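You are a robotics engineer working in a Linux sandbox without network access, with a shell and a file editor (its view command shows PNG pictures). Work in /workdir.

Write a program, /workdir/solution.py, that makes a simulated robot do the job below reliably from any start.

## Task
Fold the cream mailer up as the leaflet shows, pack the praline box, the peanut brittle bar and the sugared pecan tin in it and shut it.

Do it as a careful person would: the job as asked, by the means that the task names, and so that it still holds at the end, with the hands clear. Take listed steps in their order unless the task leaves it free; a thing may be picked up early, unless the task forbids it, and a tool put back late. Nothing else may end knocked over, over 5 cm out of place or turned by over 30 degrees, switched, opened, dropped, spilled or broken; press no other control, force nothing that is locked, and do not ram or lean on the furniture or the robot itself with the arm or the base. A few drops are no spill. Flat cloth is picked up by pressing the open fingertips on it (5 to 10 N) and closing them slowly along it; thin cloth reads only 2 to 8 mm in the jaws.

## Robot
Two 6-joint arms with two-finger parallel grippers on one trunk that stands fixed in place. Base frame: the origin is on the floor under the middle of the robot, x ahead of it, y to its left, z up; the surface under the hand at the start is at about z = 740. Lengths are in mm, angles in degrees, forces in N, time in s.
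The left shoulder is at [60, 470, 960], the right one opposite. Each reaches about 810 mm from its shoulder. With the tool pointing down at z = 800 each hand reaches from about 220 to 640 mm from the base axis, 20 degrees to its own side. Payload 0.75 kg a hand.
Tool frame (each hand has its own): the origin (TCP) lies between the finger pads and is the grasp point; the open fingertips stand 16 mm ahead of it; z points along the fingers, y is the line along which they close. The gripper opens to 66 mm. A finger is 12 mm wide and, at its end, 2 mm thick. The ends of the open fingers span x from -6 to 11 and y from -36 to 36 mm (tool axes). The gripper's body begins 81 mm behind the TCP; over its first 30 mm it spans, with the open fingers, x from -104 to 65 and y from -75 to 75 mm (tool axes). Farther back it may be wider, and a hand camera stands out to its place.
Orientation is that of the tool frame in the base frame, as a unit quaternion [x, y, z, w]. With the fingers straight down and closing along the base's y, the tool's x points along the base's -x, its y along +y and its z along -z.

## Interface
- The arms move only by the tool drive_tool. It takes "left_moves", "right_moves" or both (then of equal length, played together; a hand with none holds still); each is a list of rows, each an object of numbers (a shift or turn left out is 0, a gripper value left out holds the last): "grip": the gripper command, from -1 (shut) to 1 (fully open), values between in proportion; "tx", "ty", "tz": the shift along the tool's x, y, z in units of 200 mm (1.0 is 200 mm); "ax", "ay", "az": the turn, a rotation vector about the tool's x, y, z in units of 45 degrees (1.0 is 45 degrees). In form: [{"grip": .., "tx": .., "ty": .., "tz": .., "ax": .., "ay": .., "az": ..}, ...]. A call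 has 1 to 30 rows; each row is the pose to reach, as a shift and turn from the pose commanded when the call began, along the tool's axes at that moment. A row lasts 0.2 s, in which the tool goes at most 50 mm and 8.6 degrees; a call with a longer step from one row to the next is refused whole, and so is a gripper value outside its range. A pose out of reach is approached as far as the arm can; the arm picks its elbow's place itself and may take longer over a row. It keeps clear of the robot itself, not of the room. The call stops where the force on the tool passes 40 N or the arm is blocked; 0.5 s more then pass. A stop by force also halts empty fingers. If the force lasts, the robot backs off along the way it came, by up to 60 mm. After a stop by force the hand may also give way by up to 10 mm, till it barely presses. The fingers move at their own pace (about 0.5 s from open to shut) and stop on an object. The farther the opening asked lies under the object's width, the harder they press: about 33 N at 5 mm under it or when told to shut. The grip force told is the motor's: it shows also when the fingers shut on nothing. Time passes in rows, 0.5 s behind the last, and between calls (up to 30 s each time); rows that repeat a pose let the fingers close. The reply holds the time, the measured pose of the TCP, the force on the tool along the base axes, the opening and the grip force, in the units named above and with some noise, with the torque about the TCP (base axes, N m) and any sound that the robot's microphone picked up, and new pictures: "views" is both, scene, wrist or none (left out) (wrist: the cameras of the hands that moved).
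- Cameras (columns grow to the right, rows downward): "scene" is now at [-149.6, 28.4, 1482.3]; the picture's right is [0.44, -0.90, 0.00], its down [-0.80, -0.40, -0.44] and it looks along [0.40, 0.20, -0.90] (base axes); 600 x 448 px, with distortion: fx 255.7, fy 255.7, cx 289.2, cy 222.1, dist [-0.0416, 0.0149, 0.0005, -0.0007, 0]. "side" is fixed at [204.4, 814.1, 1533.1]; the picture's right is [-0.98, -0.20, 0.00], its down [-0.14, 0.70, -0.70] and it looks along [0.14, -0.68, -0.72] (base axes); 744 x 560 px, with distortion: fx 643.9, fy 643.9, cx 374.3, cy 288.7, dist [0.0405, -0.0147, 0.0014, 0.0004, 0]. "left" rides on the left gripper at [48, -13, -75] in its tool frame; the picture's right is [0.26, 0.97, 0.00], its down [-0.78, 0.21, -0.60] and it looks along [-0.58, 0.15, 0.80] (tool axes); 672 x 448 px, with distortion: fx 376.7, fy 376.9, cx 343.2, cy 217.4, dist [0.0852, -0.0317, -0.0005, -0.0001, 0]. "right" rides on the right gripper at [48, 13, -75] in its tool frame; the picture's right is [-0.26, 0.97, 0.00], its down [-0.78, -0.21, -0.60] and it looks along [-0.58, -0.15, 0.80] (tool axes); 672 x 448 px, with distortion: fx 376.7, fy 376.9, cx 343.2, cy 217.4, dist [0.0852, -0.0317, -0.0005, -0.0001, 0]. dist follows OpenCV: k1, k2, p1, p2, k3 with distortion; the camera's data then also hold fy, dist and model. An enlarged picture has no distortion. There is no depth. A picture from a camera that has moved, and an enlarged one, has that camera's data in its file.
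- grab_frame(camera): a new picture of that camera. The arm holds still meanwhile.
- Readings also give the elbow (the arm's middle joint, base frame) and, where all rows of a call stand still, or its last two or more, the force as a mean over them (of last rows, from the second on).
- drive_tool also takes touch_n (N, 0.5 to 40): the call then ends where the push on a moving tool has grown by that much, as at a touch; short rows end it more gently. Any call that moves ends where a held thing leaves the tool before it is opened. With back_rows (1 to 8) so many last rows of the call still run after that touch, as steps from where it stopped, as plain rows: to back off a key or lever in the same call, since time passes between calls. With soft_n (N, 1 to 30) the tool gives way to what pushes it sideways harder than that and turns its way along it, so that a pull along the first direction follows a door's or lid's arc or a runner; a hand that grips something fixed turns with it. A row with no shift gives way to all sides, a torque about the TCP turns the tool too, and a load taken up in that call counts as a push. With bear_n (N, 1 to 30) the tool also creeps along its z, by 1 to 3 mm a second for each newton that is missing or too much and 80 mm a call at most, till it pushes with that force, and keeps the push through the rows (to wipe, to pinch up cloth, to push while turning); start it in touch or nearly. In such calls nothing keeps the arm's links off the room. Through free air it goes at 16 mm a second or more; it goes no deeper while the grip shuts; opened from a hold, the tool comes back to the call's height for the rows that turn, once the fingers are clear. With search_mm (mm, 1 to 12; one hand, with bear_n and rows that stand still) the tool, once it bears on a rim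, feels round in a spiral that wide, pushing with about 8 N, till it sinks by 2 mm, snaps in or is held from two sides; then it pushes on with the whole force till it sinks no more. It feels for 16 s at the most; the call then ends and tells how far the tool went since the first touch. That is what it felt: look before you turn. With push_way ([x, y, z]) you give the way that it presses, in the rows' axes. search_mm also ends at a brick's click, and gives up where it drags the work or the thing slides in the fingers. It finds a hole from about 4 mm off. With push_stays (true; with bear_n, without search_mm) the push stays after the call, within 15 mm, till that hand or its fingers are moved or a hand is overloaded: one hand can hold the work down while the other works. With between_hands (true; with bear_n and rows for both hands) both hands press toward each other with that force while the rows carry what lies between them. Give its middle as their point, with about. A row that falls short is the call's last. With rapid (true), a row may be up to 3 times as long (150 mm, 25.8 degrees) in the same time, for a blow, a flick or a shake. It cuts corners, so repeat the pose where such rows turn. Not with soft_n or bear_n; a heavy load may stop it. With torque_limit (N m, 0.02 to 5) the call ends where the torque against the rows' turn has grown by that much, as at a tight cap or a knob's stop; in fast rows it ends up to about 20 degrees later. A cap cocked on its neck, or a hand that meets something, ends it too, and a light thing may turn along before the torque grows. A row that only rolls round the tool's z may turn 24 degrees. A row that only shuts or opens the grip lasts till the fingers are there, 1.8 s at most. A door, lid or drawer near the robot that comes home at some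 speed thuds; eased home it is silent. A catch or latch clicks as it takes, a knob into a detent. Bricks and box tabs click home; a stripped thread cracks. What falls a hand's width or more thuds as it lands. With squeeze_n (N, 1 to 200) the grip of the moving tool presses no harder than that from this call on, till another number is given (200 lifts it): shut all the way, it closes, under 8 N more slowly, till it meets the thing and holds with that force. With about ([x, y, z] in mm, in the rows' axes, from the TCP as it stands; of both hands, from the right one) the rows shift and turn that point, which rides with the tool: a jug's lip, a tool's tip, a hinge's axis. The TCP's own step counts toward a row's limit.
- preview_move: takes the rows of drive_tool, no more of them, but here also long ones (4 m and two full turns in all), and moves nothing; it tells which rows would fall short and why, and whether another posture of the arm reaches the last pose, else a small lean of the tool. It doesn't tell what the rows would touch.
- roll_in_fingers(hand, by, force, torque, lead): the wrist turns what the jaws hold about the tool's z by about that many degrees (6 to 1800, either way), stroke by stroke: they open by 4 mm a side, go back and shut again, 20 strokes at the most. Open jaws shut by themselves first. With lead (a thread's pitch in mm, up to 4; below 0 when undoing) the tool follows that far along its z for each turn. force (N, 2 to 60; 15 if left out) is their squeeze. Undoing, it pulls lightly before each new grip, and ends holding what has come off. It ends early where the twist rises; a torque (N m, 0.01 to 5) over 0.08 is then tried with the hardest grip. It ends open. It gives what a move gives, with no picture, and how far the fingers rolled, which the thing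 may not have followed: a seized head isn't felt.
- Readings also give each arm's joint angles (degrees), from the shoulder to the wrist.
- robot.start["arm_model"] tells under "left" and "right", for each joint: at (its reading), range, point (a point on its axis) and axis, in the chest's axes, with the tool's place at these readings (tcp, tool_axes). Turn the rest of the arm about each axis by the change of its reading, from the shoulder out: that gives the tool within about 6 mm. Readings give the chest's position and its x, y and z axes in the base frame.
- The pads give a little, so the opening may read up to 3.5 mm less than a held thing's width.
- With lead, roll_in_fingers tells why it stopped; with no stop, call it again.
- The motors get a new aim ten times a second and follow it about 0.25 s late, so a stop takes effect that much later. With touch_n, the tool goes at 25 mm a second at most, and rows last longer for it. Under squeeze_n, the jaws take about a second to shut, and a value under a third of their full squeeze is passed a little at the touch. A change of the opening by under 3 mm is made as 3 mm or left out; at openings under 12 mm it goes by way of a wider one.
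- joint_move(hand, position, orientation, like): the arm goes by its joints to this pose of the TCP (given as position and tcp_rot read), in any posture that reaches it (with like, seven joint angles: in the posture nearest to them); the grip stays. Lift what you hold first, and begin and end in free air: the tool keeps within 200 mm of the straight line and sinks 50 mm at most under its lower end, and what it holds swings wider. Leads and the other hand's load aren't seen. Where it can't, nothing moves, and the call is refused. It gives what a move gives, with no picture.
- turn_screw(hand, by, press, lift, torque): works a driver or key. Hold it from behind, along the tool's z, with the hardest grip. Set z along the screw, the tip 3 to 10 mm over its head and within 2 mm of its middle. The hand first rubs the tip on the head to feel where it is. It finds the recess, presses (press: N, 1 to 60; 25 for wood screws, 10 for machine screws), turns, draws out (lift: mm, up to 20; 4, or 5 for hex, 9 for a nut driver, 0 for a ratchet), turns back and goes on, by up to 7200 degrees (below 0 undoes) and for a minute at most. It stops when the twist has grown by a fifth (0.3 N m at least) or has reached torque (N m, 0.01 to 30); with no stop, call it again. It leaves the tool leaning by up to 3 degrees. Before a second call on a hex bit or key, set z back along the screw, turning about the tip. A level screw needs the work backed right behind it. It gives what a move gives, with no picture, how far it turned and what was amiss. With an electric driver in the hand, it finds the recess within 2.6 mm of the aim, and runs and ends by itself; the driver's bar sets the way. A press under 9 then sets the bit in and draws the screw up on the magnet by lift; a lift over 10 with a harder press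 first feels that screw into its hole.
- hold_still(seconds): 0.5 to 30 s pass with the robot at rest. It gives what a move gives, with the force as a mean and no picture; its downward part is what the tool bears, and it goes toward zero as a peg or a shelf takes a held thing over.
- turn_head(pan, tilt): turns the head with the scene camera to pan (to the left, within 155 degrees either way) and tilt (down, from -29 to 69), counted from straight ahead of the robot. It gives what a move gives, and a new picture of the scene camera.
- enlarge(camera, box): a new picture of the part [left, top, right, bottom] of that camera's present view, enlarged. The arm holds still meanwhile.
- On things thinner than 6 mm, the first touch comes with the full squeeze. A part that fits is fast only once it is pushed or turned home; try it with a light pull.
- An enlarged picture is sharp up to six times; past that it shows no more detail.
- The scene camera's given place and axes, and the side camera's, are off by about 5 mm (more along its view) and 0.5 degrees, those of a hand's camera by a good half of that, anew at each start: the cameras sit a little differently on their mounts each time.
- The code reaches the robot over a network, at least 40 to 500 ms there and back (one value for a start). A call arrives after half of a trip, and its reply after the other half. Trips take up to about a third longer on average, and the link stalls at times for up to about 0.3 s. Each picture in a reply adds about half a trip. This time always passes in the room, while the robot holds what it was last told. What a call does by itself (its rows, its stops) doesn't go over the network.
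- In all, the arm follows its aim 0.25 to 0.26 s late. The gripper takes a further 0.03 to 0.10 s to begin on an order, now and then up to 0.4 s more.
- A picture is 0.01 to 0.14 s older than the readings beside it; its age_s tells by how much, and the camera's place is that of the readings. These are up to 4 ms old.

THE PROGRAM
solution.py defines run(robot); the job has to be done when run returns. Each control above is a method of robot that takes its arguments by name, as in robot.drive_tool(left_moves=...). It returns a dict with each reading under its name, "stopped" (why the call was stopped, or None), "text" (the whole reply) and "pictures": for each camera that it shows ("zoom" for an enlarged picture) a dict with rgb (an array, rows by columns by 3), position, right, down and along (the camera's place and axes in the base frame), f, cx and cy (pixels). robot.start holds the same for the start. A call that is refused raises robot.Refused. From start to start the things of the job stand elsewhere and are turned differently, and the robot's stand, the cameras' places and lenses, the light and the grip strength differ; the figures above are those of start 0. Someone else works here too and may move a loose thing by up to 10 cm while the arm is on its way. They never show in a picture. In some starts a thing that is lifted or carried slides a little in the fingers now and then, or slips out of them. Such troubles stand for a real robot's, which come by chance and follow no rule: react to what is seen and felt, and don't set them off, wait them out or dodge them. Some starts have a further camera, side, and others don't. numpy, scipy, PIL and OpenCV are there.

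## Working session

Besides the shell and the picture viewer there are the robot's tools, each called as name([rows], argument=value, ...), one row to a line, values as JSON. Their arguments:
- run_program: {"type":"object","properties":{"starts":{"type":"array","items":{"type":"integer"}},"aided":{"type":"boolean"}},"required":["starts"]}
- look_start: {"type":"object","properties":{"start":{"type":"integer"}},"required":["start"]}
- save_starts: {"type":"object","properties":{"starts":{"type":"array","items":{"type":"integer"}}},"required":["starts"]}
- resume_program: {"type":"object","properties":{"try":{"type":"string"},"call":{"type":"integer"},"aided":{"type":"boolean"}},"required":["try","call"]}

Start 0 reads:
t: 0.0
left_position: [367.2, 199.1, 1003.6]
left_tcp_rot: [0.002, 1.0, 0.008, -0.009]
left_contact_force: [0.5, -0.1, 0.7]
left_torque: [0.01, 0.02, 0.0]
left_width: 66.0
left_grasp_force: 0.1
left_joint angles: [41.4, 11.2, 0.0, 86.4, 0.0, 83.8, 41.1]
left_elbow: [148.2, 392.9, 1243.0]
right_position: [347.2, -54.5, 965.7]
right_tcp_rot: [-0.003, 1.0, -0.01, -0.006]
right_contact_force: [0.0, -0.3, -0.6]
right_torque: [-0.02, -0.01, -0.02]
right_width: 66.0
right_grasp_force: 0.1
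right_joint angles: [55.4, 32.2, 0.0, 61.0, 0.0, 88.2, 54.9]
right_elbow: [178.9, -297.1, 1182.0]
chest position: [-0.0, 0.1, 960.1]
chest axes: [[1.0, -0.0004, 0.0], [0.0004, 1.0, 0.0], [0.0, 0.0, 1.0]]
head pan, tilt: [26.3, 63.6]
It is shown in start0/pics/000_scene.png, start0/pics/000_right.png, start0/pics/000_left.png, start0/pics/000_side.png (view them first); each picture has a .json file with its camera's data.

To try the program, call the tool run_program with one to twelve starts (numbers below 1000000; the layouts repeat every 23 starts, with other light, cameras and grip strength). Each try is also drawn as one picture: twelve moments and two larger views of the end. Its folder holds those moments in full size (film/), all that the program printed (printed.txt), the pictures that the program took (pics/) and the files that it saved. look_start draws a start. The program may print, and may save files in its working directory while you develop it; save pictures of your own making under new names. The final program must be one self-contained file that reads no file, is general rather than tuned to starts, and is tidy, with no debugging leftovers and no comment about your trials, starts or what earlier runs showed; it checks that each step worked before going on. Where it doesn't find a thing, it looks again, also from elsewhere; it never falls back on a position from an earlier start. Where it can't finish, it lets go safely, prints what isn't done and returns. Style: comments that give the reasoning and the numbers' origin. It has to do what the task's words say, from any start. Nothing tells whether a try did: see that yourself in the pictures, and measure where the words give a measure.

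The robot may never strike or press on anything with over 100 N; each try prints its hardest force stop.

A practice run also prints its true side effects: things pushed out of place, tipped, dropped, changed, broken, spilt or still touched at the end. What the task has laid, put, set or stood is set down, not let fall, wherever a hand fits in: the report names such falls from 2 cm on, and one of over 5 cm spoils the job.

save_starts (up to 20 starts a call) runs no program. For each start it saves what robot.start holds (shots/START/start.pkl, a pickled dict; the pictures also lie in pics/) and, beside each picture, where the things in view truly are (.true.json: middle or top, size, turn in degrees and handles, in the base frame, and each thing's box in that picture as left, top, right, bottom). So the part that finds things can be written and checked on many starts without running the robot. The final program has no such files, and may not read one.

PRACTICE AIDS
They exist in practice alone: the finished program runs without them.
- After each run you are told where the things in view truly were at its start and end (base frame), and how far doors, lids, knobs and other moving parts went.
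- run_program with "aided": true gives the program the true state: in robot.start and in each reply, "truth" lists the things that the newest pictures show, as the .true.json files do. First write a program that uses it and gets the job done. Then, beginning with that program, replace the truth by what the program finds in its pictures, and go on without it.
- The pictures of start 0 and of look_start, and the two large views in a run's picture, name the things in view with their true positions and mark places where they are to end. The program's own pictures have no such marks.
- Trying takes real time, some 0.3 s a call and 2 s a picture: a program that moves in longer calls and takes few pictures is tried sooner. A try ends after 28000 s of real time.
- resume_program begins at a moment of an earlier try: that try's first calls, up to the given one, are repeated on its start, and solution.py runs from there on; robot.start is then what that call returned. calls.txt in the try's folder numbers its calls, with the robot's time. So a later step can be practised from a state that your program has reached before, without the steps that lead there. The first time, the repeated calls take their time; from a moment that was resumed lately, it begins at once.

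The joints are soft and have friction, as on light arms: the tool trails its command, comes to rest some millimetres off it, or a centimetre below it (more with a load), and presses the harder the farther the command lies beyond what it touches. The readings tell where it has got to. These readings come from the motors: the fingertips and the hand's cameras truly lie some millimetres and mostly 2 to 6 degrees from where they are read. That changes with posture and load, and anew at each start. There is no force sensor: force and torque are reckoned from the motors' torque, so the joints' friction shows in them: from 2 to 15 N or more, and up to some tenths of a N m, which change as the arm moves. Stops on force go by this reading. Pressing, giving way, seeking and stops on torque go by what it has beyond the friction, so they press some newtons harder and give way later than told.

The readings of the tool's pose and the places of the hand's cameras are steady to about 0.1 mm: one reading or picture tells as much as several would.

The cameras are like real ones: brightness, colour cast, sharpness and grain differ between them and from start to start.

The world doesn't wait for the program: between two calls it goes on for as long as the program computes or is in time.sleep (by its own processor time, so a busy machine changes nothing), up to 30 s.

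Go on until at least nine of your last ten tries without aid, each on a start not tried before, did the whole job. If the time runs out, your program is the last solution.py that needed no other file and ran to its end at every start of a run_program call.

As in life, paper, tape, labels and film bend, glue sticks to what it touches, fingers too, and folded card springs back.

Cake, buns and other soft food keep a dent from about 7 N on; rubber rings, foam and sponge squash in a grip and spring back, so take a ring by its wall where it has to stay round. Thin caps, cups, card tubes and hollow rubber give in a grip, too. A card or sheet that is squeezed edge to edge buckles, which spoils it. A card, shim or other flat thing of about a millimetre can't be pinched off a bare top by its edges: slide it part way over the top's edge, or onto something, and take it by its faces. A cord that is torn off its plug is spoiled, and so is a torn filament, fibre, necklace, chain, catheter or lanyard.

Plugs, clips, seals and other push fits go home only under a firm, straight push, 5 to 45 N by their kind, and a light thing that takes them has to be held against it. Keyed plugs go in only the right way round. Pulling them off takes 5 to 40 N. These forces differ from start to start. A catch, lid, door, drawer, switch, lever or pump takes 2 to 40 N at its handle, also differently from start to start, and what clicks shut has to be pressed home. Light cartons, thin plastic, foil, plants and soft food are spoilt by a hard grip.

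```bash
cd /workdir; ls -laR . | head -50; cat start0/pics/*.json; nproc; free -g; python3 -V; pip list 2>/dev/null
```

```text
.:
total 16
drwxr-xr-x  4 agent agent 4096 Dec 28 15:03 .
drwxr-xr-x 22 root  root  4096 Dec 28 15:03 ..
drwxr-xr-x  2 agent agent 4096 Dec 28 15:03 pics
drwxr-xr-x  3 agent agent 4096 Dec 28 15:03 start0

./pics:
total 8
drwxr-xr-x 2 agent agent 4096 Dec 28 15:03 .
drwxr-xr-x 4 agent agent 4096 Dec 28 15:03 ..

./start0:
total 12
drwxr-xr-x 3 agent agent 4096 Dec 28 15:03 .
drwxr-xr-x 4 agent agent 4096 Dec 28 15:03 ..
drwxr-xr-x 2 agent agent 4096 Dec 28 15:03 pics

./start0/pics:
total 1656
drwxr-xr-x 2 agent agent   4096 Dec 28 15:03 .
drwxr-xr-x 3 agent agent   4096 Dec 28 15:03 ..
-rw-r--r-- 1 agent agent    274 Jan  1  1970 000_left.json
-rw-r--r-- 1 agent agent 403017 Jan  1  1970 000_left.png
-rw-r--r-- 1 agent agent    278 Jan  1  1970 000_right.json
-rw-r--r-- 1 agent agent 349586 Jan  1  1970 000_right.png
-rw-r--r-- 1 agent agent    274 Jan  1  1970 000_scene.json
-rw-r--r-- 1 agent agent 394448 Jan  1  1970 000_scene.png
-rw-r--r-- 1 agent agent    275 Jan  1  1970 000_side.json
-rw-r--r-- 1 agent agent 515139 Jan  1  1970 000_side.png
{"position": [320.5, 185.4, 1079.4], "right": [-0.2532, 0.9672, 0.0193], "down": [0.7857, 0.194, 0.5874], "along": [0.5644, 0.1638, -0.8091], "f": 376.7, "cx": 343.2, "cy": 217.4, "fy": 376.9, "dist": [0.0852, -0.0317, -0.0005, -0.0001, 0], "model": "radial", "age_s": 0.09}{"position": [299.7, -41.2, 1040.7], "right": [0.2489, 0.9683, -0.0218], "down": [0.7841, -0.1882, 0.5914], "along": [0.5685, -0.1644, -0.8062], "f": 376.7, "cx": 343.2, "cy": 217.4, "fy": 376.9, "dist": [0.0852, -0.0317, -0.0005, -0.0001, 0], "model": "radial", "age_s": 0.111}{"position": [-149.6, 28.4, 1482.3], "right": [0.4426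, -0.8967, 0.0], "down": [-0.8032, -0.3965, -0.4445], "along": [0.3986, 0.1968, -0.8958], "f": 255.7, "cx": 289.2, "cy": 222.1, "fy": 255.7, "dist": [-0.0416, 0.0149, 0.0005, -0.0007, 0], "model": "radial", "age_s": 0.11}{"position": [204.4, 814.1, 1533.1], "right": [-0.9806, -0.1962, 0.0], "down": [-0.1407, 0.7033, -0.6969], "along": [0.1367, -0.6833, -0.7172], "f": 643.9, "cx": 374.3, "cy": 288.7, "fy": 643.9, "dist": [0.0405, -0.0147, 0.0014, 0.0004, 0], "model": "radial", "age_s": 0.095}2
               total        used        free      shared  buff/cache   available
Mem:               3           0           3           0           0           3
Swap:              0           0           0
Python 3.13.15
```

View /workdir/start0/pics/000_scene.png

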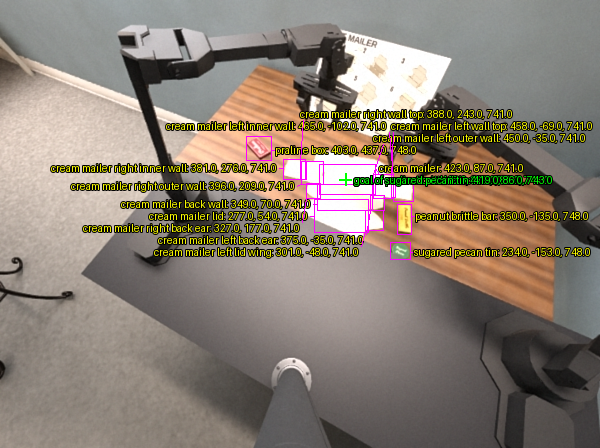

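View /workdir/start0/pics/000_side.png

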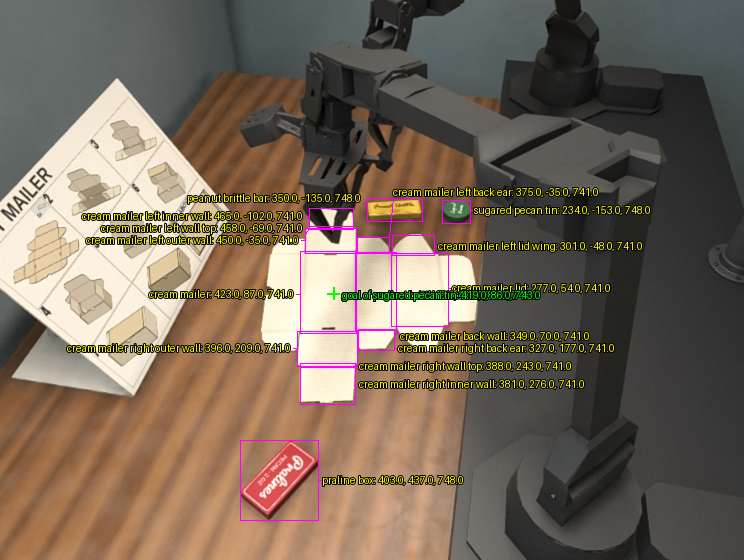

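View /workdir/start0/pics/000_left.png

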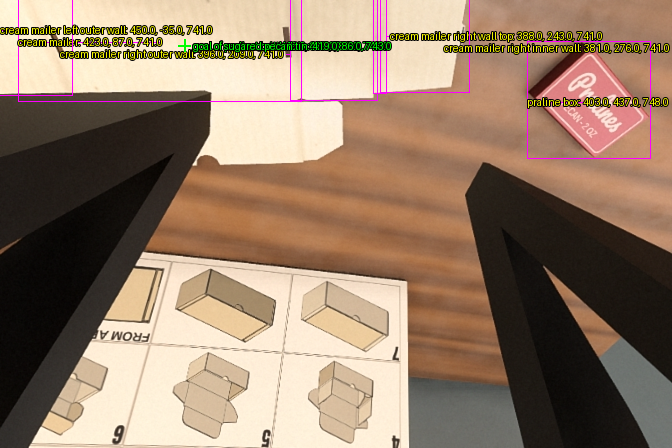

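View /workdir/start0/pics/000_right.png

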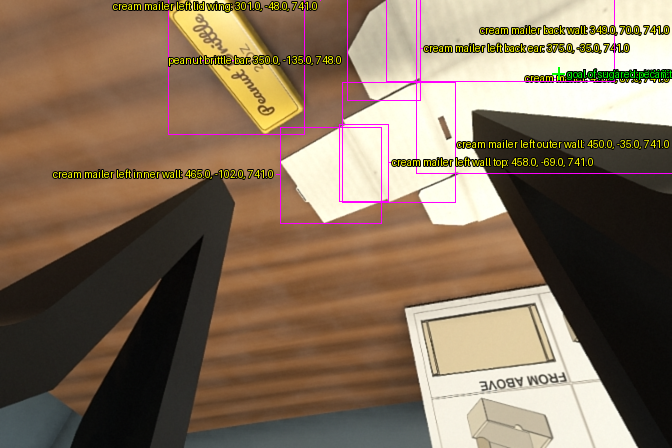

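save_starts(starts=[0,1,2,3,4,5,6,7,8,9,10,11])

```text
shots/0: start.pkl, pics/000_scene.true.json, pics/000_right.true.json, pics/000_left.true.json, pics/000_side.true.json
shots/1: start.pkl, pics/000_scene.true.json, pics/000_right.true.json, pics/000_left.true.json, pics/000_side.true.json
shots/2: start.pkl, pics/000_scene.true.json, pics/000_right.true.json, pics/000_left.true.json, pics/000_side.true.json
shots/3: start.pkl, pics/000_scene.true.json, pics/000_right.true.json, pics/000_left.true.json, pics/000_side.true.json
shots/4: start.pkl, pics/000_scene.true.json, pics/000_right.true.json, pics/000_left.true.json, pics/000_side.true.json
shots/5: start.pkl, pics/000_scene.true.json, pics/000_right.true.json, pics/000_left.true.json, pics/000_side.true.json
shots/6: start.pkl, pics/000_scene.true.json, pics/000_right.true.json, pics/000_left.true.json, pics/000_side.true.json
shots/7: start.pkl, pics/000_scene.true.json, pics/000_right.true.json, pics/000_left.true.json, pics/000_side.true.json
shots/8: start.pkl, pics/000_scene.true.json, pics/000_right.true.json, pics/000_left.true.json, pics/000_side.true.json
shots/9: start.pkl, pics/000_scene.true.json, pics/000_right.true.json, pics/000_left.true.json, pics/000_side.true.json
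shots/10: start.pkl, pics/000_scene.true.json, pics/000_right.true.json, pics/000_left.true.json, pics/000_side.true.json
shots/11: start.pkl, pics/000_scene.true.json, pics/000_right.true.json, pics/000_left.true.json, pics/000_side.true.json
```

```bash
cd /workdir; ls -R shots | head -40; for f in shots/0/pics/*.true.json; do echo $f; cat $f; echo; done
```

```text
shots:
0
1
10
11
2
3
4
5
6
7
8
9

shots/0:
pics
start.pkl

shots/0/pics:
000_left.json
000_left.png
000_left.true.json
000_right.json
000_right.png
000_right.true.json
000_scene.json
000_scene.png
000_scene.true.json
000_side.json
000_side.png
000_side.true.json

shots/1:
pics
start.pkl

shots/1/pics:
000_left.json
000_left.png
000_left.true.json
shots/0/pics/000_left.true.json
{"time_s": 0.0, "things": [{"name": "cream mailer", "centre": [423.0, 87.0, 741.0], "size": [186.0, 88.0, 3.0], "yaw": 103.0, "tilt": 0, "foot_top_z": [740.0, 743.0], "box": [18, -22, 301, 101]}, {"name": "praline box", "centre": [403.0, 437.0, 748.0], "size": [95.0, 50.0, 16.0], "yaw": 63.0, "tilt": 0, "foot_top_z": [740.0, 756.0], "box": [527, 41, 650, 158]}, {"name": "cream mailer inside", "top": [419.0, 86.0, 743.0], "size": [142.0, 61.0], "yaw": 103.0}, {"name": "peanut brittle bar", "centre": [350.0, -135.0, 748.0], "size": [100.0, 40.0, 16.0], "yaw": -164.0, "tilt": 0, "foot_top_z": [740.0, 756.0]}, {"name": "sugared pecan tin", "centre": [234.0, -153.0, 748.0], "size": [53.0, 53.0, 16.0], "yaw": -90.0, "tilt": 0, "foot_top_z": [740.0, 756.0]}, {"name": "cream mailer left back ear", "centre": [375.0, -35.0, 741.0], "handles": [[381.0, -47.0, 741.0]], "moves": "turns", "axis": [-0.98, -0.22, 0.0], "pivot": [368.0, -17.0, 741.0], "now": 0.0, "shut_open": [90.0, 0.0]}, {"name": "cream mailer left lid wing", "centre": [301.0, -48.0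, 741.0], "handles": [[299.0, -72.0, 741.0]], "moves": "turns", "axis": [-0.98, -0.22, 0.0], "pivot": [297.0, -25.0, 741.0], "now": 0.0, "shut_open": [90.0, 0.0]}, {"name": "cream mailer left outer wall", "centre": [450.0, -35.0, 741.0], "moves": "turns", "axis": [-0.98, -0.22, 0.0], "pivot": [443.0, -4.0, 741.0], "now": -0.0, "shut_open": [90.0, 0.0], "box": [-16, -22, 72, 95]}, {"name": "cream mailer left wall top", "centre": [458.0, -69.0, 741.0], "moves": "turns", "axis": [-0.98, -0.22, 0.0], "pivot": [457.0, -66.0, 741.0], "now": -0.0, "shut_open": [90.0, 0.0]}, {"name": "cream mailer back wall", "centre": [349.0, 70.0, 741.0], "moves": "turns", "axis": [-0.22, 0.98, 0.0], "pivot": [380.0, 77.0, 741.0], "now": -0.0, "shut_open": [90.0, 0.0]}, {"name": "cream mailer lid", "centre": [277.0, 54.0, 741.0], "moves": "turns", "axis": [-0.22, 0.98, 0.0], "pivot": [319.0, 64.0, 741.0], "now": -0.0, "shut_open": [90.0, 0.0]}, {"name": "cream mailer left inner wall", "centre": [465.0, -102.0, 741.0], "handles": [[470.0, -125.0, 741.0]], "moves": "turns", "axis": [-0.98, -0.22, 0.0], "pivot": [459.0, -72.0, 741.0], "now": -0.0, "shut_open": [90.0, 0.0]}, {"name": "cream mailer right outer wall", "centre": [396.0, 209.0, 741.0], "moves": "turns", "axis": [0.98, 0.22, 0.0], "pivot": [403.0, 178.0, 741.0], "now": -0.0, "shut_open": [90.0, 0.0], "box": [290, -16, 377, 100]}, {"name": "cream mailer right back ear", "centre": [327.0, 177.0, 741.0], "handles": [[328.0, 191.0, 741.0]], "moves": "turns", "axis": [0.98, 0.22, 0.0], "pivot": [329.0, 158.0, 741.0], "now": 0.0, "shut_open": [90.0, 0.0]}, {"name": "cream mailer right wall top", "centre": [388.0, 243.0, 741.0], "moves": "turns", "axis": [0.98, 0.22, 0.0], "pivot": [389.0, 239.0, 741.0], "now": -0.0, "shut_open": [90.0, 0.0],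 "box": [373, -16, 386, 93]}, {"name": "cream mailer right inner wall", "centre": [381.0, 276.0, 741.0], "handles": [[376.0, 299.0, 741.0]], "moves": "turns", "axis": [0.98, 0.22, 0.0], "pivot": [387.0, 246.0, 741.0], "now": -0.0, "shut_open": [90.0, 0.0], "box": [380, -17, 469, 92]}]}
shots/0/pics/000_right.true.json
{"time_s": 0.0, "things": [{"name": "cream mailer", "centre": [423.0, 87.0, 741.0], "size": [186.0, 88.0, 3.0], "yaw": 103.0, "tilt": 0, "foot_top_z": [740.0, 743.0], "box": [416, -22, 702, 173]}, {"name": "praline box", "centre": [403.0, 437.0, 748.0], "size": [95.0, 50.0, 16.0], "yaw": 63.0, "tilt": 0, "foot_top_z": [740.0, 756.0]}, {"name": "cream mailer inside", "top": [419.0, 86.0, 743.0], "size": [142.0, 61.0], "yaw": 103.0}, {"name": "peanut brittle bar", "centre": [350.0, -135.0, 748.0], "size": [100.0, 40.0, 16.0], "yaw": -164.0, "tilt": 0, "foot_top_z": [740.0, 756.0], "box": [168, -18, 304, 134]}, {"name": "sugared pecan tin", "centre": [234.0, -153.0, 748.0], "size": [53.0, 53.0, 16.0], "yaw": -90.0, "tilt": 0, "foot_top_z": [740.0, 756.0]}, {"name": "cream mailer left back ear", "centre": [375.0, -35.0, 741.0], "handles": [[381.0, -47.0, 741.0]], "moves": "turns", "axis": [-0.98, -0.22, 0.0], "pivot": [368.0, -17.0, 741.0], "now": 0.0, "shut_open": [90.0, 0.0], "box": [347, -2, 420, 100]}, {"name": "cream mailer left lid wing", "centre": [301.0, -48.0, 741.0], "handles": [[299.0, -72.0, 741.0]], "moves": "turns", "axis": [-0.98, -0.22, 0.0], "pivot": [297.0, -25.0, 741.0], "now": 0.0, "shut_open": [90.0, 0.0], "box": [324, -16, 395, -7]}, {"name": "cream mailer left outer wall", "centre": [450.0, -35.0, 741.0], "moves": "turns", "axis": [-0.98, -0.22, 0.0], "pivot": [443.0, -4.0, 741.0], "now": -0.0, "shut_open": [90.0, 0.0], "box": [342, 82, 455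, 202]}, {"name": "cream mailer left wall top", "centre": [458.0, -69.0, 741.0], "moves": "turns", "axis": [-0.98, -0.22, 0.0], "pivot": [457.0, -66.0, 741.0], "now": -0.0, "shut_open": [90.0, 0.0], "box": [339, 124, 388, 201]}, {"name": "cream mailer back wall", "centre": [349.0, 70.0, 741.0], "moves": "turns", "axis": [-0.22, 0.98, 0.0], "pivot": [380.0, 77.0, 741.0], "now": -0.0, "shut_open": [90.0, 0.0], "box": [386, -21, 614, 81]}, {"name": "cream mailer lid", "centre": [277.0, 54.0, 741.0], "moves": "turns", "axis": [-0.22, 0.98, 0.0], "pivot": [319.0, 64.0, 741.0], "now": -0.0, "shut_open": [90.0, 0.0]}, {"name": "cream mailer left inner wall", "centre": [465.0, -102.0, 741.0], "handles": [[470.0, -125.0, 741.0]], "moves": "turns", "axis": [-0.98, -0.22, 0.0], "pivot": [459.0, -72.0, 741.0], "now": -0.0, "shut_open": [90.0, 0.0], "box": [280, 127, 381, 223]}, {"name": "cream mailer right outer wall", "centre": [396.0, 209.0, 741.0], "moves": "turns", "axis": [0.98, 0.22, 0.0], "pivot": [403.0, 178.0, 741.0], "now": -0.0, "shut_open": [90.0, 0.0]}, {"name": "cream mailer right back ear", "centre": [327.0, 177.0, 741.0], "handles": [[328.0, 191.0, 741.0]], "moves": "turns", "axis": [0.98, 0.22, 0.0], "pivot": [329.0, 158.0, 741.0], "now": 0.0, "shut_open": [90.0, 0.0]}, {"name": "cream mailer right wall top", "centre": [388.0, 243.0, 741.0], "moves": "turns", "axis": [0.98, 0.22, 0.0], "pivot": [389.0, 239.0, 741.0], "now": -0.0, "shut_open": [90.0, 0.0]}, {"name": "cream mailer right inner wall", "centre": [381.0, 276.0, 741.0], "handles": [[376.0, 299.0, 741.0]], "moves": "turns", "axis": [0.98, 0.22, 0.0], "pivot": [387.0, 246.0, 741.0], "now": -0.0, "shut_open": [90.0, 0.0]}]}
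shots/0/pics/000_scene.true.json
{"time_s": 0.0, "things": [{"name": "cream mailer", "centre": [423.0, 87.0, 741.0], "size": [186.0, 88.0, 3.0], "yaw": 103.0, "tilt": 0, "foot_top_z": [740.0, 743.0], "box": [319, 164, 375, 194]}, {"name": "praline box", "centre": [403.0, 437.0, 748.0], "size": [95.0, 50.0, 16.0], "yaw": 63.0, "tilt": 0, "foot_top_z": [740.0, 756.0], "box": [246, 136, 271, 160]}, {"name": "cream mailer inside", "top": [419.0, 86.0, 743.0], "size": [142.0, 61.0], "yaw": 103.0}, {"name": "peanut brittle bar", "centre": [350.0, -135.0, 748.0], "size": [100.0, 40.0, 16.0], "yaw": -164.0, "tilt": 0, "foot_top_z": [740.0, 756.0], "box": [397, 204, 411, 234]}, {"name": "sugared pecan tin", "centre": [234.0, -153.0, 748.0], "size": [53.0, 53.0, 16.0], "yaw": -90.0, "tilt": 0, "foot_top_z": [740.0, 756.0], "box": [390, 242, 410, 259]}, {"name": "cream mailer left back ear", "centre": [375.0, -35.0, 741.0], "handles": [[381.0, -47.0, 741.0]], "moves": "turns", "axis": [-0.98, -0.22, 0.0], "pivot": [368.0, -17.0, 741.0], "now": 0.0, "shut_open": [90.0, 0.0], "box": [370, 195, 384, 210]}, {"name": "cream mailer left lid wing", "centre": [301.0, -48.0, 741.0], "handles": [[299.0, -72.0, 741.0]], "moves": "turns", "axis": [-0.98, -0.22, 0.0], "pivot": [297.0, -25.0, 741.0], "now": 0.0, "shut_open": [90.0, 0.0], "box": [365, 210, 383, 230]}, {"name": "cream mailer left outer wall", "centre": [450.0, -35.0, 741.0], "moves": "turns", "axis": [-0.98, -0.22, 0.0], "pivot": [443.0, -4.0, 741.0], "now": -0.0, "shut_open": [90.0, 0.0], "box": [373, 174, 393, 198]}, {"name": "cream mailer left wall top", "centre": [458.0, -69.0, 741.0], "moves": "turns", "axis": [-0.98, -0.22, 0.0], "pivot": [457.0, -66.0, 741.0], "now": -0.0, "shut_open": [90.0, 0.0], "box": [391, 178, 395, 197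]}, {"name": "cream mailer back wall", "centre": [349.0, 70.0, 741.0], "moves": "turns", "axis": [-0.22, 0.98, 0.0], "pivot": [380.0, 77.0, 741.0], "now": -0.0, "shut_open": [90.0, 0.0], "box": [317, 184, 372, 210]}, {"name": "cream mailer lid", "centre": [277.0, 54.0, 741.0], "moves": "turns", "axis": [-0.22, 0.98, 0.0], "pivot": [319.0, 64.0, 741.0], "now": -0.0, "shut_open": [90.0, 0.0], "box": [314, 199, 368, 232]}, {"name": "cream mailer left inner wall", "centre": [465.0, -102.0, 741.0], "handles": [[470.0, -125.0, 741.0]], "moves": "turns", "axis": [-0.98, -0.22, 0.0], "pivot": [459.0, -72.0, 741.0], "now": -0.0, "shut_open": [90.0, 0.0], "box": [393, 178, 413, 201]}, {"name": "cream mailer right outer wall", "centre": [396.0, 209.0, 741.0], "moves": "turns", "axis": [0.98, 0.22, 0.0], "pivot": [403.0, 178.0, 741.0], "now": -0.0, "shut_open": [90.0, 0.0], "box": [301, 161, 323, 184]}, {"name": "cream mailer right back ear", "centre": [327.0, 177.0, 741.0], "handles": [[328.0, 191.0, 741.0]], "moves": "turns", "axis": [0.98, 0.22, 0.0], "pivot": [329.0, 158.0, 741.0], "now": 0.0, "shut_open": [90.0, 0.0], "box": [306, 183, 320, 198]}, {"name": "cream mailer right wall top", "centre": [388.0, 243.0, 741.0], "moves": "turns", "axis": [0.98, 0.22, 0.0], "pivot": [389.0, 239.0, 741.0], "now": -0.0, "shut_open": [90.0, 0.0], "box": [300, 161, 306, 179]}, {"name": "cream mailer right inner wall", "centre": [381.0, 276.0, 741.0], "handles": [[376.0, 299.0, 741.0]], "moves": "turns", "axis": [0.98, 0.22, 0.0], "pivot": [387.0, 246.0, 741.0], "now": -0.0, "shut_open": [90.0, 0.0], "box": [283, 159, 305, 179]}]}
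shots/0/pics/000_side.true.json
{"time_s": 0.0, "things": [{"name": "cream mailer", "centre": [423.0, 87.0, 741.0], "size": [186.0, 88.0, 3.0], "yaw": 103.0, "tilt": 0, "foot_top_z": [740.0, 743.0], "box": [300, 251, 356, 333]}, {"name": "praline box", "centre": [403.0, 437.0, 748.0], "size": [95.0, 50.0, 16.0], "yaw": 63.0, "tilt": 0, "foot_top_z": [740.0, 756.0], "box": [240, 440, 318, 520]}, {"name": "cream mailer inside", "top": [419.0, 86.0, 743.0], "size": [142.0, 61.0], "yaw": 103.0}, {"name": "peanut brittle bar", "centre": [350.0, -135.0, 748.0], "size": [100.0, 40.0, 16.0], "yaw": -164.0, "tilt": 0, "foot_top_z": [740.0, 756.0], "box": [367, 199, 422, 221]}, {"name": "sugared pecan tin", "centre": [234.0, -153.0, 748.0], "size": [53.0, 53.0, 16.0], "yaw": -90.0, "tilt": 0, "foot_top_z": [740.0, 756.0], "box": [442, 200, 470, 223]}, {"name": "cream mailer left back ear", "centre": [375.0, -35.0, 741.0], "handles": [[381.0, -47.0, 741.0]], "moves": "turns", "axis": [-0.98, -0.22, 0.0], "pivot": [368.0, -17.0, 741.0], "now": 0.0, "shut_open": [90.0, 0.0], "box": [357, 237, 389, 253]}, {"name": "cream mailer left lid wing", "centre": [301.0, -48.0, 741.0], "handles": [[299.0, -72.0, 741.0]], "moves": "turns", "axis": [-0.98, -0.22, 0.0], "pivot": [297.0, -25.0, 741.0], "now": 0.0, "shut_open": [90.0, 0.0], "box": [392, 235, 434, 255]}, {"name": "cream mailer left outer wall", "centre": [450.0, -35.0, 741.0], "moves": "turns", "axis": [-0.98, -0.22, 0.0], "pivot": [443.0, -4.0, 741.0], "now": -0.0, "shut_open": [90.0, 0.0], "box": [305, 228, 356, 253]}, {"name": "cream mailer left wall top", "centre": [458.0, -69.0, 741.0], "moves": "turns", "axis": [-0.98, -0.22, 0.0], "pivot": [457.0, -66.0, 741.0], "now": -0.0, "shut_open": [90.0, 0.0], "box": [309, 226, 353, 229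]}, {"name": "cream mailer back wall", "centre": [349.0, 70.0, 741.0], "moves": "turns", "axis": [-0.22, 0.98, 0.0], "pivot": [380.0, 77.0, 741.0], "now": -0.0, "shut_open": [90.0, 0.0], "box": [355, 252, 396, 330]}, {"name": "cream mailer lid", "centre": [277.0, 54.0, 741.0], "moves": "turns", "axis": [-0.22, 0.98, 0.0], "pivot": [319.0, 64.0, 741.0], "now": -0.0, "shut_open": [90.0, 0.0], "box": [391, 253, 448, 326]}, {"name": "cream mailer left inner wall", "centre": [465.0, -102.0, 741.0], "handles": [[470.0, -125.0, 741.0]], "moves": "turns", "axis": [-0.98, -0.22, 0.0], "pivot": [459.0, -72.0, 741.0], "now": -0.0, "shut_open": [90.0, 0.0], "box": [309, 208, 353, 226]}, {"name": "cream mailer right outer wall", "centre": [396.0, 209.0, 741.0], "moves": "turns", "axis": [0.98, 0.22, 0.0], "pivot": [403.0, 178.0, 741.0], "now": -0.0, "shut_open": [90.0, 0.0], "box": [297, 331, 357, 366]}, {"name": "cream mailer right back ear", "centre": [327.0, 177.0, 741.0], "handles": [[328.0, 191.0, 741.0]], "moves": "turns", "axis": [0.98, 0.22, 0.0], "pivot": [329.0, 158.0, 741.0], "now": 0.0, "shut_open": [90.0, 0.0], "box": [358, 329, 394, 350]}, {"name": "cream mailer right wall top", "centre": [388.0, 243.0, 741.0], "moves": "turns", "axis": [0.98, 0.22, 0.0], "pivot": [389.0, 239.0, 741.0], "now": -0.0, "shut_open": [90.0, 0.0], "box": [300, 363, 355, 367]}, {"name": "cream mailer right inner wall", "centre": [381.0, 276.0, 741.0], "handles": [[376.0, 299.0, 741.0]], "moves": "turns", "axis": [0.98, 0.22, 0.0], "pivot": [387.0, 246.0, 741.0], "now": -0.0, "shut_open": [90.0, 0.0], "box": [300, 367, 355, 404]}]}
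```

```bash
cd /workdir; python3 -c "
import pickle,pprint
d=pickle.load(open('shots/0/start.pkl','rb'))
for k,v in d.items():
    if k=='pictures':
        for c,p in v.items(): print(c,{a:(b if a!='rgb' else b.shape) for a,b in p.items()})
    else: print(k); pprint.pprint(v,width=200)
import numpy, scipy, cv2, PIL
print(numpy.__version__, scipy.__version__, cv2.__version__)
"; python3 -c "import mujoco"; python3 -c "import matplotlib"; python3 -c "import numba"; which gcc g++ cc
```

```text
stopped
None
text
('t: 0.0\n'
 'left_position: [367.2, 199.1, 1003.6]\n'
 'left_tcp_rot: [0.002, 1.0, 0.008, -0.009]\n'
 'left_contact_force: [0.5, -0.1, 0.7]\n'
 'left_torque: [0.01, 0.02, 0.0]\n'
 'left_width: 66.0\n'
 'left_grasp_force: 0.1\n'
 'left_joint angles: [41.4, 11.2, 0.0, 86.4, 0.0, 83.8, 41.1]\n'
 'left_elbow: [148.2, 392.9, 1243.0]\n'
 'right_position: [347.2, -54.5, 965.7]\n'
 'right_tcp_rot: [-0.003, 1.0, -0.01, -0.006]\n'
 'right_contact_force: [0.0, -0.3, -0.6]\n'
 'right_torque: [-0.02, -0.01, -0.02]\n'
 'right_width: 66.0\n'
 'right_grasp_force: 0.1\n'
 'right_joint angles: [55.4, 32.2, 0.0, 61.0, 0.0, 88.2, 54.9]\n'
 'right_elbow: [178.9, -297.1, 1182.0]\n'
 'chest position: [-0.0, 0.1, 960.1]\n'
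 'chest axes: [[1.0, -0.0004, 0.0], [0.0004, 1.0, 0.0], [0.0, 0.0, 1.0]]\n'
 'head pan, tilt: [26.3, 63.6]')
t
0.0
left_position
[367.2, 199.1, 1003.6]
left_tcp_rot
[0.002, 1.0, 0.008, -0.009]
left_contact_force
[0.5, -0.1, 0.7]
left_torque
[0.01, 0.02, 0.0]
left_width
66.0
left_grasp_force
0.1
left_joint angles
[41.4, 11.2, 0.0, 86.4, 0.0, 83.8, 41.1]
left_elbow
[148.2, 392.9, 1243.0]
right_position
[347.2, -54.5, 965.7]
right_tcp_rot
[-0.003, 1.0, -0.01, -0.006]
right_contact_force
[0.0, -0.3, -0.6]
right_torque
[-0.02, -0.01, -0.02]
right_width
66.0
right_grasp_force
0.1
right_joint angles
[55.4, 32.2, 0.0, 61.0, 0.0, 88.2, 54.9]
right_elbow
[178.9, -297.1, 1182.0]
chest position
[-0.0, 0.1, 960.1]
chest axes
[[1.0, -0.0004, 0.0], [0.0004, 1.0, 0.0], [0.0, 0.0, 1.0]]
head pan, tilt
[26.3, 63.6]
scene {'position': array([-149.6,   28.4, 1482.3]), 'right': array([ 0.4426, -0.8967,  0.    ]), 'down': array([-0.8032, -0.3965, -0.4445]), 'along': array([ 0.3986,  0.1968, -0.8958]), 'f': 255.7, 'cx': 289.2, 'cy': 222.1, 'fy': 255.7, 'dist': array([-0.0416,  0.0149,  0.0005, -0.0007,  0.    ]), 'model': 'radial', 'age_s': 0.11, 'rgb': (448, 600, 3)}
right {'position': array([ 299.7,  -41.2, 1040.7]), 'right': array([ 0.2489,  0.9683, -0.0218]), 'down': array([ 0.7841, -0.1882,  0.5914]), 'along': array([ 0.5685, -0.1644, -0.8062]), 'f': 376.7, 'cx': 343.2, 'cy': 217.4, 'fy': 376.9, 'dist': array([ 0.0852, -0.0317, -0.0005, -0.0001,  0.    ]), 'model': 'radial', 'age_s': 0.111, 'rgb': (448, 672, 3)}
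left {'position': array([ 320.5,  185.4, 1079.4]), 'right': array([-0.2532,  0.9672,  0.0193]), 'down': array([0.7857, 0.194 , 0.5874]), 'along': array([ 0.5644,  0.1638, -0.8091]), 'f': 376.7, 'cx': 343.2, 'cy': 217.4, 'fy': 376.9, 'dist': array([ 0.0852, -0.0317, -0.0005, -0.0001,  0.    ]), 'model': 'radial', 'age_s': 0.09, 'rgb': (448, 672, 3)}
side {'position': array([ 204.4,  814.1, 1533.1]), 'right': array([-0.9806, -0.1962,  0.    ]), 'down': array([-0.1407,  0.7033, -0.6969]), 'along': array([ 0.1367, -0.6833, -0.7172]), 'f': 643.9, 'cx': 374.3, 'cy': 288.7, 'fy': 643.9, 'dist': array([ 0.0405, -0.0147,  0.0014,  0.0004,  0.    ]), 'model': 'radial', 'age_s': 0.095, 'rgb': (560, 744, 3)}
arm_model
{'left': {'at': [41.39, 11.18, 0.0, 86.36, 0.01, 83.81, 41.15],
          'axis': [[0.0, 0.0, -1.0], [0.6612, 0.7502, 0.0], [0.0, 0.0, 0.0], [0.6612, 0.7502, 0.0], [-0.7437, 0.6555, 0.1311], [0.6612, 0.7502, -0.0001], [0.0177, -0.0154, 0.9997]],
          'point': [[60.0, 470.0, -48.0], [60.0, 470.0, 0.0], [60.0, 470.0, 0.0], [147.5, 392.9, 282.8], [296.2, 261.8, 256.5], [370.6, 196.3, 243.4], [368.7, 197.9, 138.7]],
          'range': [[-175.0, 175.0], [-104.0, 70.0], [0.0, 0.0], [2.0, 178.0], [-175.0, 175.0], [-105.0, 126.0], [-175.0, 175.0]],
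          'slides': [False, False, False, False, False, False, False],
          'tcp': [367.1, 199.4, 43.7],
          'tool_axes': [[-0.9999, 0.0033, 0.017], [0.0036, 0.9999, 0.0153], [-0.0169, 0.0154, -0.9997]]},
 'right': {'at': [55.36, 32.22, 0.0, 60.98, -0.01, 88.17, 54.93],
           'axis': [[0.0, 0.0, 1.0], [-0.8228, 0.5684, 0.0], [0.0, 0.0, 0.0], [-0.8228, 0.5684, 0.0], [0.5675, 0.8215, -0.0559], [-0.8228, 0.5684, -0.0001], [-0.0135, -0.0198, -0.9997]],
           'point': [[60.0, -470.0, -48.1], [60.0, -470.0, 0.0], [60.0, -470.0, 0.0], [179.6, -296.9, 222.0], [293.0, -132.6, 210.9], [349.8, -50.5, 205.3], [348.4, -52.6, 100.6]],
           'range': [[-175.0, 175.0], [-104.0, 70.0], [0.0, 0.0], [2.0, 178.0], [-175.0, 175.0], [-105.0, 126.0], [-175.0, 175.0]],
           'slides': [False, False, False, False, False, False, False],
           'tcp': [347.2, -54.4, 5.6],
           'tool_axes': [[-0.9999, -0.0067, 0.0129], [-0.007, 0.9998, -0.0197], [-0.0127, -0.0198, -0.9997]]}}
2.3.5 1.16.1 4.12.0Traceback (most recent call last):
  File "<string>", line 1, in <module>
    import matplotlib
ModuleNotFoundError: No module named 'matplotlib'
Traceback (most recent call last):
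  File "<string>", line 1, in <module>
    import numba
ModuleNotFoundError: No module named 'numba'
which: no gcc in (/usr/local/sbin:/usr/local/bin:/usr/sbin:/usr/bin:/sbin:/bin)
which: no g++ in (/usr/local/sbin:/usr/local/bin:/usr/sbin:/usr/bin:/sbin:/bin)
which: no cc in (/usr/local/sbin:/usr/local/bin:/usr/sbin:/usr/bin:/sbin:/bin)
```

```bash
cd /workdir; python3 -c "import mujoco; print(mujoco.__version__)"; python3 - <<'E'
import json,glob,pickle
for s in range(12):
    th={}
    for f in glob.glob(f'shots/{s}/pics/*.true.json'):
        for t in json.load(open(f))['things']: th[t['name']]=t
    d=pickle.load(open(f'shots/{s}/start.pkl','rb'))
    print('start',s,d['left_position'],d['right_position'],d['chest position'],d['head pan, tilt'],list(d['pictures']))
    for n,t in th.items():
        if 'moves' not in t: print('   ',n,t.get('centre',t.get('top')),t['size'],t['yaw'],t.get('foot_top_z'))
    print('   ',[n[13:] for n,t in th.items() if 'moves' in t])
E
```

```text
3.10.0
start 0 [367.2, 199.1, 1003.6] [347.2, -54.5, 965.7] [-0.0, 0.1, 960.1] [26.3, 63.6] ['scene', 'right', 'left', 'side']
    cream mailer [423.0, 87.0, 741.0] [186.0, 88.0, 3.0] 103.0 [740.0, 743.0]
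    praline box [403.0, 437.0, 748.0] [95.0, 50.0, 16.0] 63.0 [740.0, 756.0]
    cream mailer inside [419.0, 86.0, 743.0] [142.0, 61.0] 103.0 None
    peanut brittle bar [350.0, -135.0, 748.0] [100.0, 40.0, 16.0] -164.0 [740.0, 756.0]
    sugared pecan tin [234.0, -153.0, 748.0] [53.0, 53.0, 16.0] -90.0 [740.0, 756.0]
    ['left back ear', 'left lid wing', 'left outer wall', 'left wall top', 'back wall', 'lid', 'left inner wall', 'right outer wall', 'right back ear', 'right wall top', 'right inner wall']
start 1 [281.6, 65.8, 1048.5] [393.6, -328.1, 1011.6] [-0.0, -0.0, 960.1] [1.0, 64.1] ['scene', 'right', 'left', 'side']
    cream mailer [366.0, -117.0, 741.0] [186.0, 88.0, 3.0] -70.0 [740.0, 743.0]
    praline box [508.0, 364.0, 748.0] [95.0, 50.0, 16.0] 168.0 [740.0, 756.0]
    cream mailer inside [370.0, -116.0, 743.0] [142.0, 61.0] -70.0 None
    peanut brittle bar [544.0, -358.0, 748.0] [100.0, 40.0, 16.0] 175.0 [740.0, 756.0]
    sugared pecan tin [301.0, -341.0, 748.0] [53.0, 53.0, 16.0] -105.0 [740.0, 756.0]
    ['right inner wall', 'right wall top', 'right outer wall', 'right front ear', 'left inner wall', 'left wall top', 'right back ear', 'left outer wall', 'left front ear', 'left back ear', 'front wall']
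start 2 [338.1, 103.0, 995.9] [359.1, -212.6, 1062.5] [0.1, 0.0, 960.1] [9.0, 52.3] ['scene', 'right', 'left', 'side']
    cream mailer [393.0, 25.0, 741.0] [186.0, 88.0, 3.0] -55.0 [740.0, 743.0]
    praline box [512.0, 268.0, 748.0] [95.0, 50.0, 16.0] -62.0 [740.0, 756.0]
    cream mailer inside [397.0, 28.0, 743.0] [142.0, 61.0] -55.0 None
    peanut brittle bar [635.0, -218.0, 748.0] [100.0, 40.0, 16.0] 145.0 [740.0, 756.0]
    sugared pecan tin [400.0, -270.0, 748.0] [53.0, 53.0, 16.0] -157.0 [740.0, 756.0]
    ['left outer wall', 'left wall top', 'left back ear', 'left front ear', 'left inner wall', 'back wall', 'front wall', 'left lid wing', 'lid', 'right back ear', 'right front ear']
start 3 [262.2, 123.8, 1070.9] [335.1, -109.7, 1043.3] [-0.1, 0.0, 960.1] [8.8, 45.2] ['scene', 'right', 'left', 'side']
    cream mailer [372.0, 39.0, 741.0] [186.0, 88.0, 3.0] -96.0 [740.0, 743.0]
    praline box [592.0, 386.0, 748.0] [95.0, 50.0, 16.0] 170.0 [740.0, 756.0]
    cream mailer inside [376.0, 38.0, 743.0] [142.0, 61.0] -96.0 None
    peanut brittle bar [656.0, -143.0, 748.0] [100.0, 40.0, 16.0] 159.0 [740.0, 756.0]
    sugared pecan tin [379.0, -303.0, 748.0] [53.0, 53.0, 16.0] -49.0 [740.0, 756.0]
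    ['right wall top', 'right outer wall', 'right inner wall', 'right front ear', 'right back ear', 'left front ear', 'front wall', 'right lid wing', 'back wall', 'left outer wall', 'left wall top']
start 4 [283.7, 56.3, 1040.6] [316.3, -157.0, 1020.9] [0.0, 0.0, 960.0] [4.0, 47.5] ['scene', 'right', 'left', 'side']
    cream mailer [353.0, -24.0, 741.0] [186.0, 88.0, 3.0] -94.0 [740.0, 743.0]
    praline box [559.0, 249.0, 748.0] [95.0, 50.0, 16.0] 8.0 [740.0, 756.0]
    cream mailer inside [357.0, -25.0, 743.0] [142.0, 61.0] -94.0 None
    peanut brittle bar [391.0, -324.0, 748.0] [100.0, 40.0, 16.0] 33.0 [740.0, 756.0]
    sugared pecan tin [629.0, -235.0, 748.0] [53.0, 53.0, 16.0] 49.0 [740.0, 756.0]
    ['right outer wall', 'right wall top', 'right front ear', 'right inner wall', 'right back ear', 'left front ear', 'front wall', 'left outer wall', 'left wall top', 'back wall', 'left inner wall']
start 5 [344.4, 73.6, 966.8] [366.7, -198.2, 982.1] [0.0, -0.0, 959.9] [-11.6, 53.0] ['scene', 'right', 'left', 'side']
    cream mailer [356.0, 12.0, 741.0] [186.0, 88.0, 3.0] -109.0 [740.0, 743.0]
    praline box [561.0, 233.0, 748.0] [95.0, 50.0, 16.0] 77.0 [740.0, 756.0]
    cream mailer inside [360.0, 10.0, 743.0] [142.0, 61.0] -109.0 None
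    peanut brittle bar [530.0, -249.0, 748.0] [100.0, 40.0, 16.0] 124.0 [740.0, 756.0]
    sugared pecan tin [449.0, -355.0, 748.0] [53.0, 53.0, 16.0] 42.0 [740.0, 756.0]
    ['left front ear', 'front wall', 'left outer wall', 'left wall top', 'right inner wall', 'left back ear', 'back wall', 'right wall top', 'right back ear', 'right outer wall', 'left inner wall']
start 6 [384.1, 163.3, 966.0] [267.8, -109.0, 1061.8] [0.0, -0.1, 959.9] [-8.0, 46.2] ['scene', 'right', 'left', 'side']
    cream mailer [323.0, 45.0, 741.0] [186.0, 88.0, 3.0] -109.0 [740.0, 743.0]
    praline box [503.0, 301.0, 748.0] [95.0, 50.0, 16.0] -162.0 [740.0, 756.0]
    cream mailer inside [327.0, 44.0, 743.0] [142.0, 61.0] -109.0 None
    peanut brittle bar [404.0, -244.0, 748.0] [100.0, 40.0, 16.0] -141.0 [740.0, 756.0]
    sugared pecan tin [536.0, -156.0, 748.0] [53.0, 53.0, 16.0] -4.0 [740.0, 756.0]
    ['left outer wall', 'left wall top', 'left back ear', 'left inner wall', 'left front ear', 'left lid wing', 'back wall', 'front wall', 'lid', 'right wall top', 'right inner wall']
start 7 [397.6, 125.8, 963.4] [454.4, -307.8, 997.9] [-0.1, 0.1, 960.1] [2.7, 51.6] ['scene', 'right', 'left', 'side']
    cream mailer [337.0, -65.0, 741.0] [186.0, 88.0, 3.0] -52.0 [740.0, 743.0]
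    praline box [584.0, 300.0, 748.0] [95.0, 50.0, 16.0] 10.0 [740.0, 756.0]
    cream mailer inside [340.0, -62.0, 743.0] [142.0, 61.0] -52.0 None
    peanut brittle bar [504.0, -276.0, 748.0] [100.0, 40.0, 16.0] 68.0 [740.0, 756.0]
    sugared pecan tin [394.0, -312.0, 748.0] [53.0, 53.0, 16.0] 43.0 [740.0, 756.0]
    ['left lid wing', 'left back ear', 'lid', 'tuck flap', 'back wall', 'right inner wall', 'left outer wall', 'left wall top', 'right wall top', 'left inner wall', 'right outer wall']
start 8 [345.1, 75.1, 1029.3] [349.4, -228.9, 1029.7] [-0.2, 0.0, 959.9] [-2.5, 51.2] ['scene', 'right', 'left', 'side']
    cream mailer [345.0, -20.0, 741.0] [186.0, 88.0, 3.0] -82.0 [740.0, 743.0]
    praline box [389.0, 372.0, 748.0] [95.0, 50.0, 16.0] 133.0 [740.0, 756.0]
    cream mailer inside [349.0, -19.0, 743.0] [142.0, 61.0] -82.0 None
    peanut brittle bar [514.0, -241.0, 748.0] [100.0, 40.0, 16.0] -21.0 [740.0, 756.0]
    sugared pecan tin [386.0, -298.0, 748.0] [53.0, 53.0, 16.0] -5.0 [740.0, 756.0]
    ['left outer wall', 'right inner wall', 'left back ear', 'right wall top', 'left wall top', 'left front ear', 'right outer wall', 'left inner wall', 'back wall', 'right front ear', 'front wall']
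start 9 [287.8, -7.6, 976.6] [272.0, -363.0, 1074.2] [-0.1, 0.1, 959.9] [-19.1, 55.1] ['scene', 'right', 'left', 'side']
    cream mailer [379.0, -192.0, 741.0] [186.0, 88.0, 3.0] -64.0 [740.0, 743.0]
    praline box [528.0, 174.0, 748.0] [95.0, 50.0, 16.0] -74.0 [740.0, 756.0]
    cream mailer inside [383.0, -190.0, 743.0] [142.0, 61.0] -64.0 None
    peanut brittle bar [637.0, -479.0, 748.0] [100.0, 40.0, 16.0] 50.0 [740.0, 756.0]
    sugared pecan tin [351.0, -407.0, 748.0] [53.0, 53.0, 16.0] 122.0 [740.0, 756.0]
    ['left inner wall', 'left wall top', 'left outer wall', 'left back ear', 'left front ear', 'left lid wing', 'back wall', 'front wall', 'lid', 'right front ear', 'right outer wall']
start 10 [357.4, 216.8, 1036.6] [326.0, -136.6, 1052.1] [-0.0, -0.1, 960.2] [1.9, 48.4] ['scene', 'right', 'left', 'side']
    cream mailer [348.0, 99.0, 741.0] [186.0, 88.0, 3.0] -91.0 [740.0, 743.0]
    praline box [539.0, 322.0, 748.0] [95.0, 50.0, 16.0] 32.0 [740.0, 756.0]
    cream mailer inside [352.0, 99.0, 743.0] [142.0, 61.0] -91.0 None
    peanut brittle bar [482.0, -112.0, 748.0] [100.0, 40.0, 16.0] -41.0 [740.0, 756.0]
    sugared pecan tin [449.0, -289.0, 748.0] [53.0, 53.0, 16.0] -160.0 [740.0, 756.0]
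    ['left outer wall', 'left wall top', 'left back ear', 'left inner wall', 'left front ear', 'right inner wall', 'right wall top', 'back wall', 'left lid wing', 'front wall', 'right outer wall']
start 11 [350.6, 35.7, 974.2] [339.2, -244.6, 1042.1] [0.0, 0.1, 960.0] [-14.2, 58.3] ['scene', 'right', 'left', 'side']
    cream mailer [367.0, -64.0, 741.0] [186.0, 88.0, 3.0] -98.0 [740.0, 743.0]
    praline box [527.0, 266.0, 748.0] [95.0, 50.0, 16.0] -148.0 [740.0, 756.0]
    cream mailer inside [371.0, -64.0, 743.0] [142.0, 61.0] -98.0 None
    peanut brittle bar [430.0, -359.0, 748.0] [100.0, 40.0, 16.0] 113.0 [740.0, 756.0]
    sugared pecan tin [616.0, -286.0, 748.0] [53.0, 53.0, 16.0] -58.0 [740.0, 756.0]
    ['left outer wall', 'left front ear', 'left wall top', 'left inner wall', 'left back ear', 'front wall', 'back wall', 'left lid wing', 'right inner wall', 'right wall top', 'lid']
```

save_starts(starts=[12,13,14,15,16,17,18,19,20,21,22])

```text
shots/12: start.pkl, pics/000_scene.true.json, pics/000_right.true.json, pics/000_left.true.json, pics/000_side.true.json
shots/13: start.pkl, pics/000_scene.true.json, pics/000_right.true.json, pics/000_left.true.json, pics/000_side.true.json
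shots/14: start.pkl, pics/000_scene.true.json, pics/000_right.true.json, pics/000_left.true.json, pics/000_side.true.json
shots/15: start.pkl, pics/000_scene.true.json, pics/000_right.true.json, pics/000_left.true.json, pics/000_side.true.json
shots/16: start.pkl, pics/000_scene.true.json, pics/000_right.true.json, pics/000_left.true.json, pics/000_side.true.json
shots/17: start.pkl, pics/000_scene.true.json, pics/000_right.true.json, pics/000_left.true.json, pics/000_side.true.json
shots/18: start.pkl, pics/000_scene.true.json, pics/000_right.true.json, pics/000_left.true.json, pics/000_side.true.json
shots/19: start.pkl, pics/000_scene.true.json, pics/000_right.true.json, pics/000_left.true.json, pics/000_side.true.json
shots/20: start.pkl, pics/000_scene.true.json, pics/000_right.true.json, pics/000_left.true.json, pics/000_side.true.json
shots/21: start.pkl, pics/000_scene.true.json, pics/000_right.true.json, pics/000_left.true.json, pics/000_side.true.json
shots/22: start.pkl, pics/000_scene.true.json, pics/000_right.true.json, pics/000_left.true.json, pics/000_side.true.json
```

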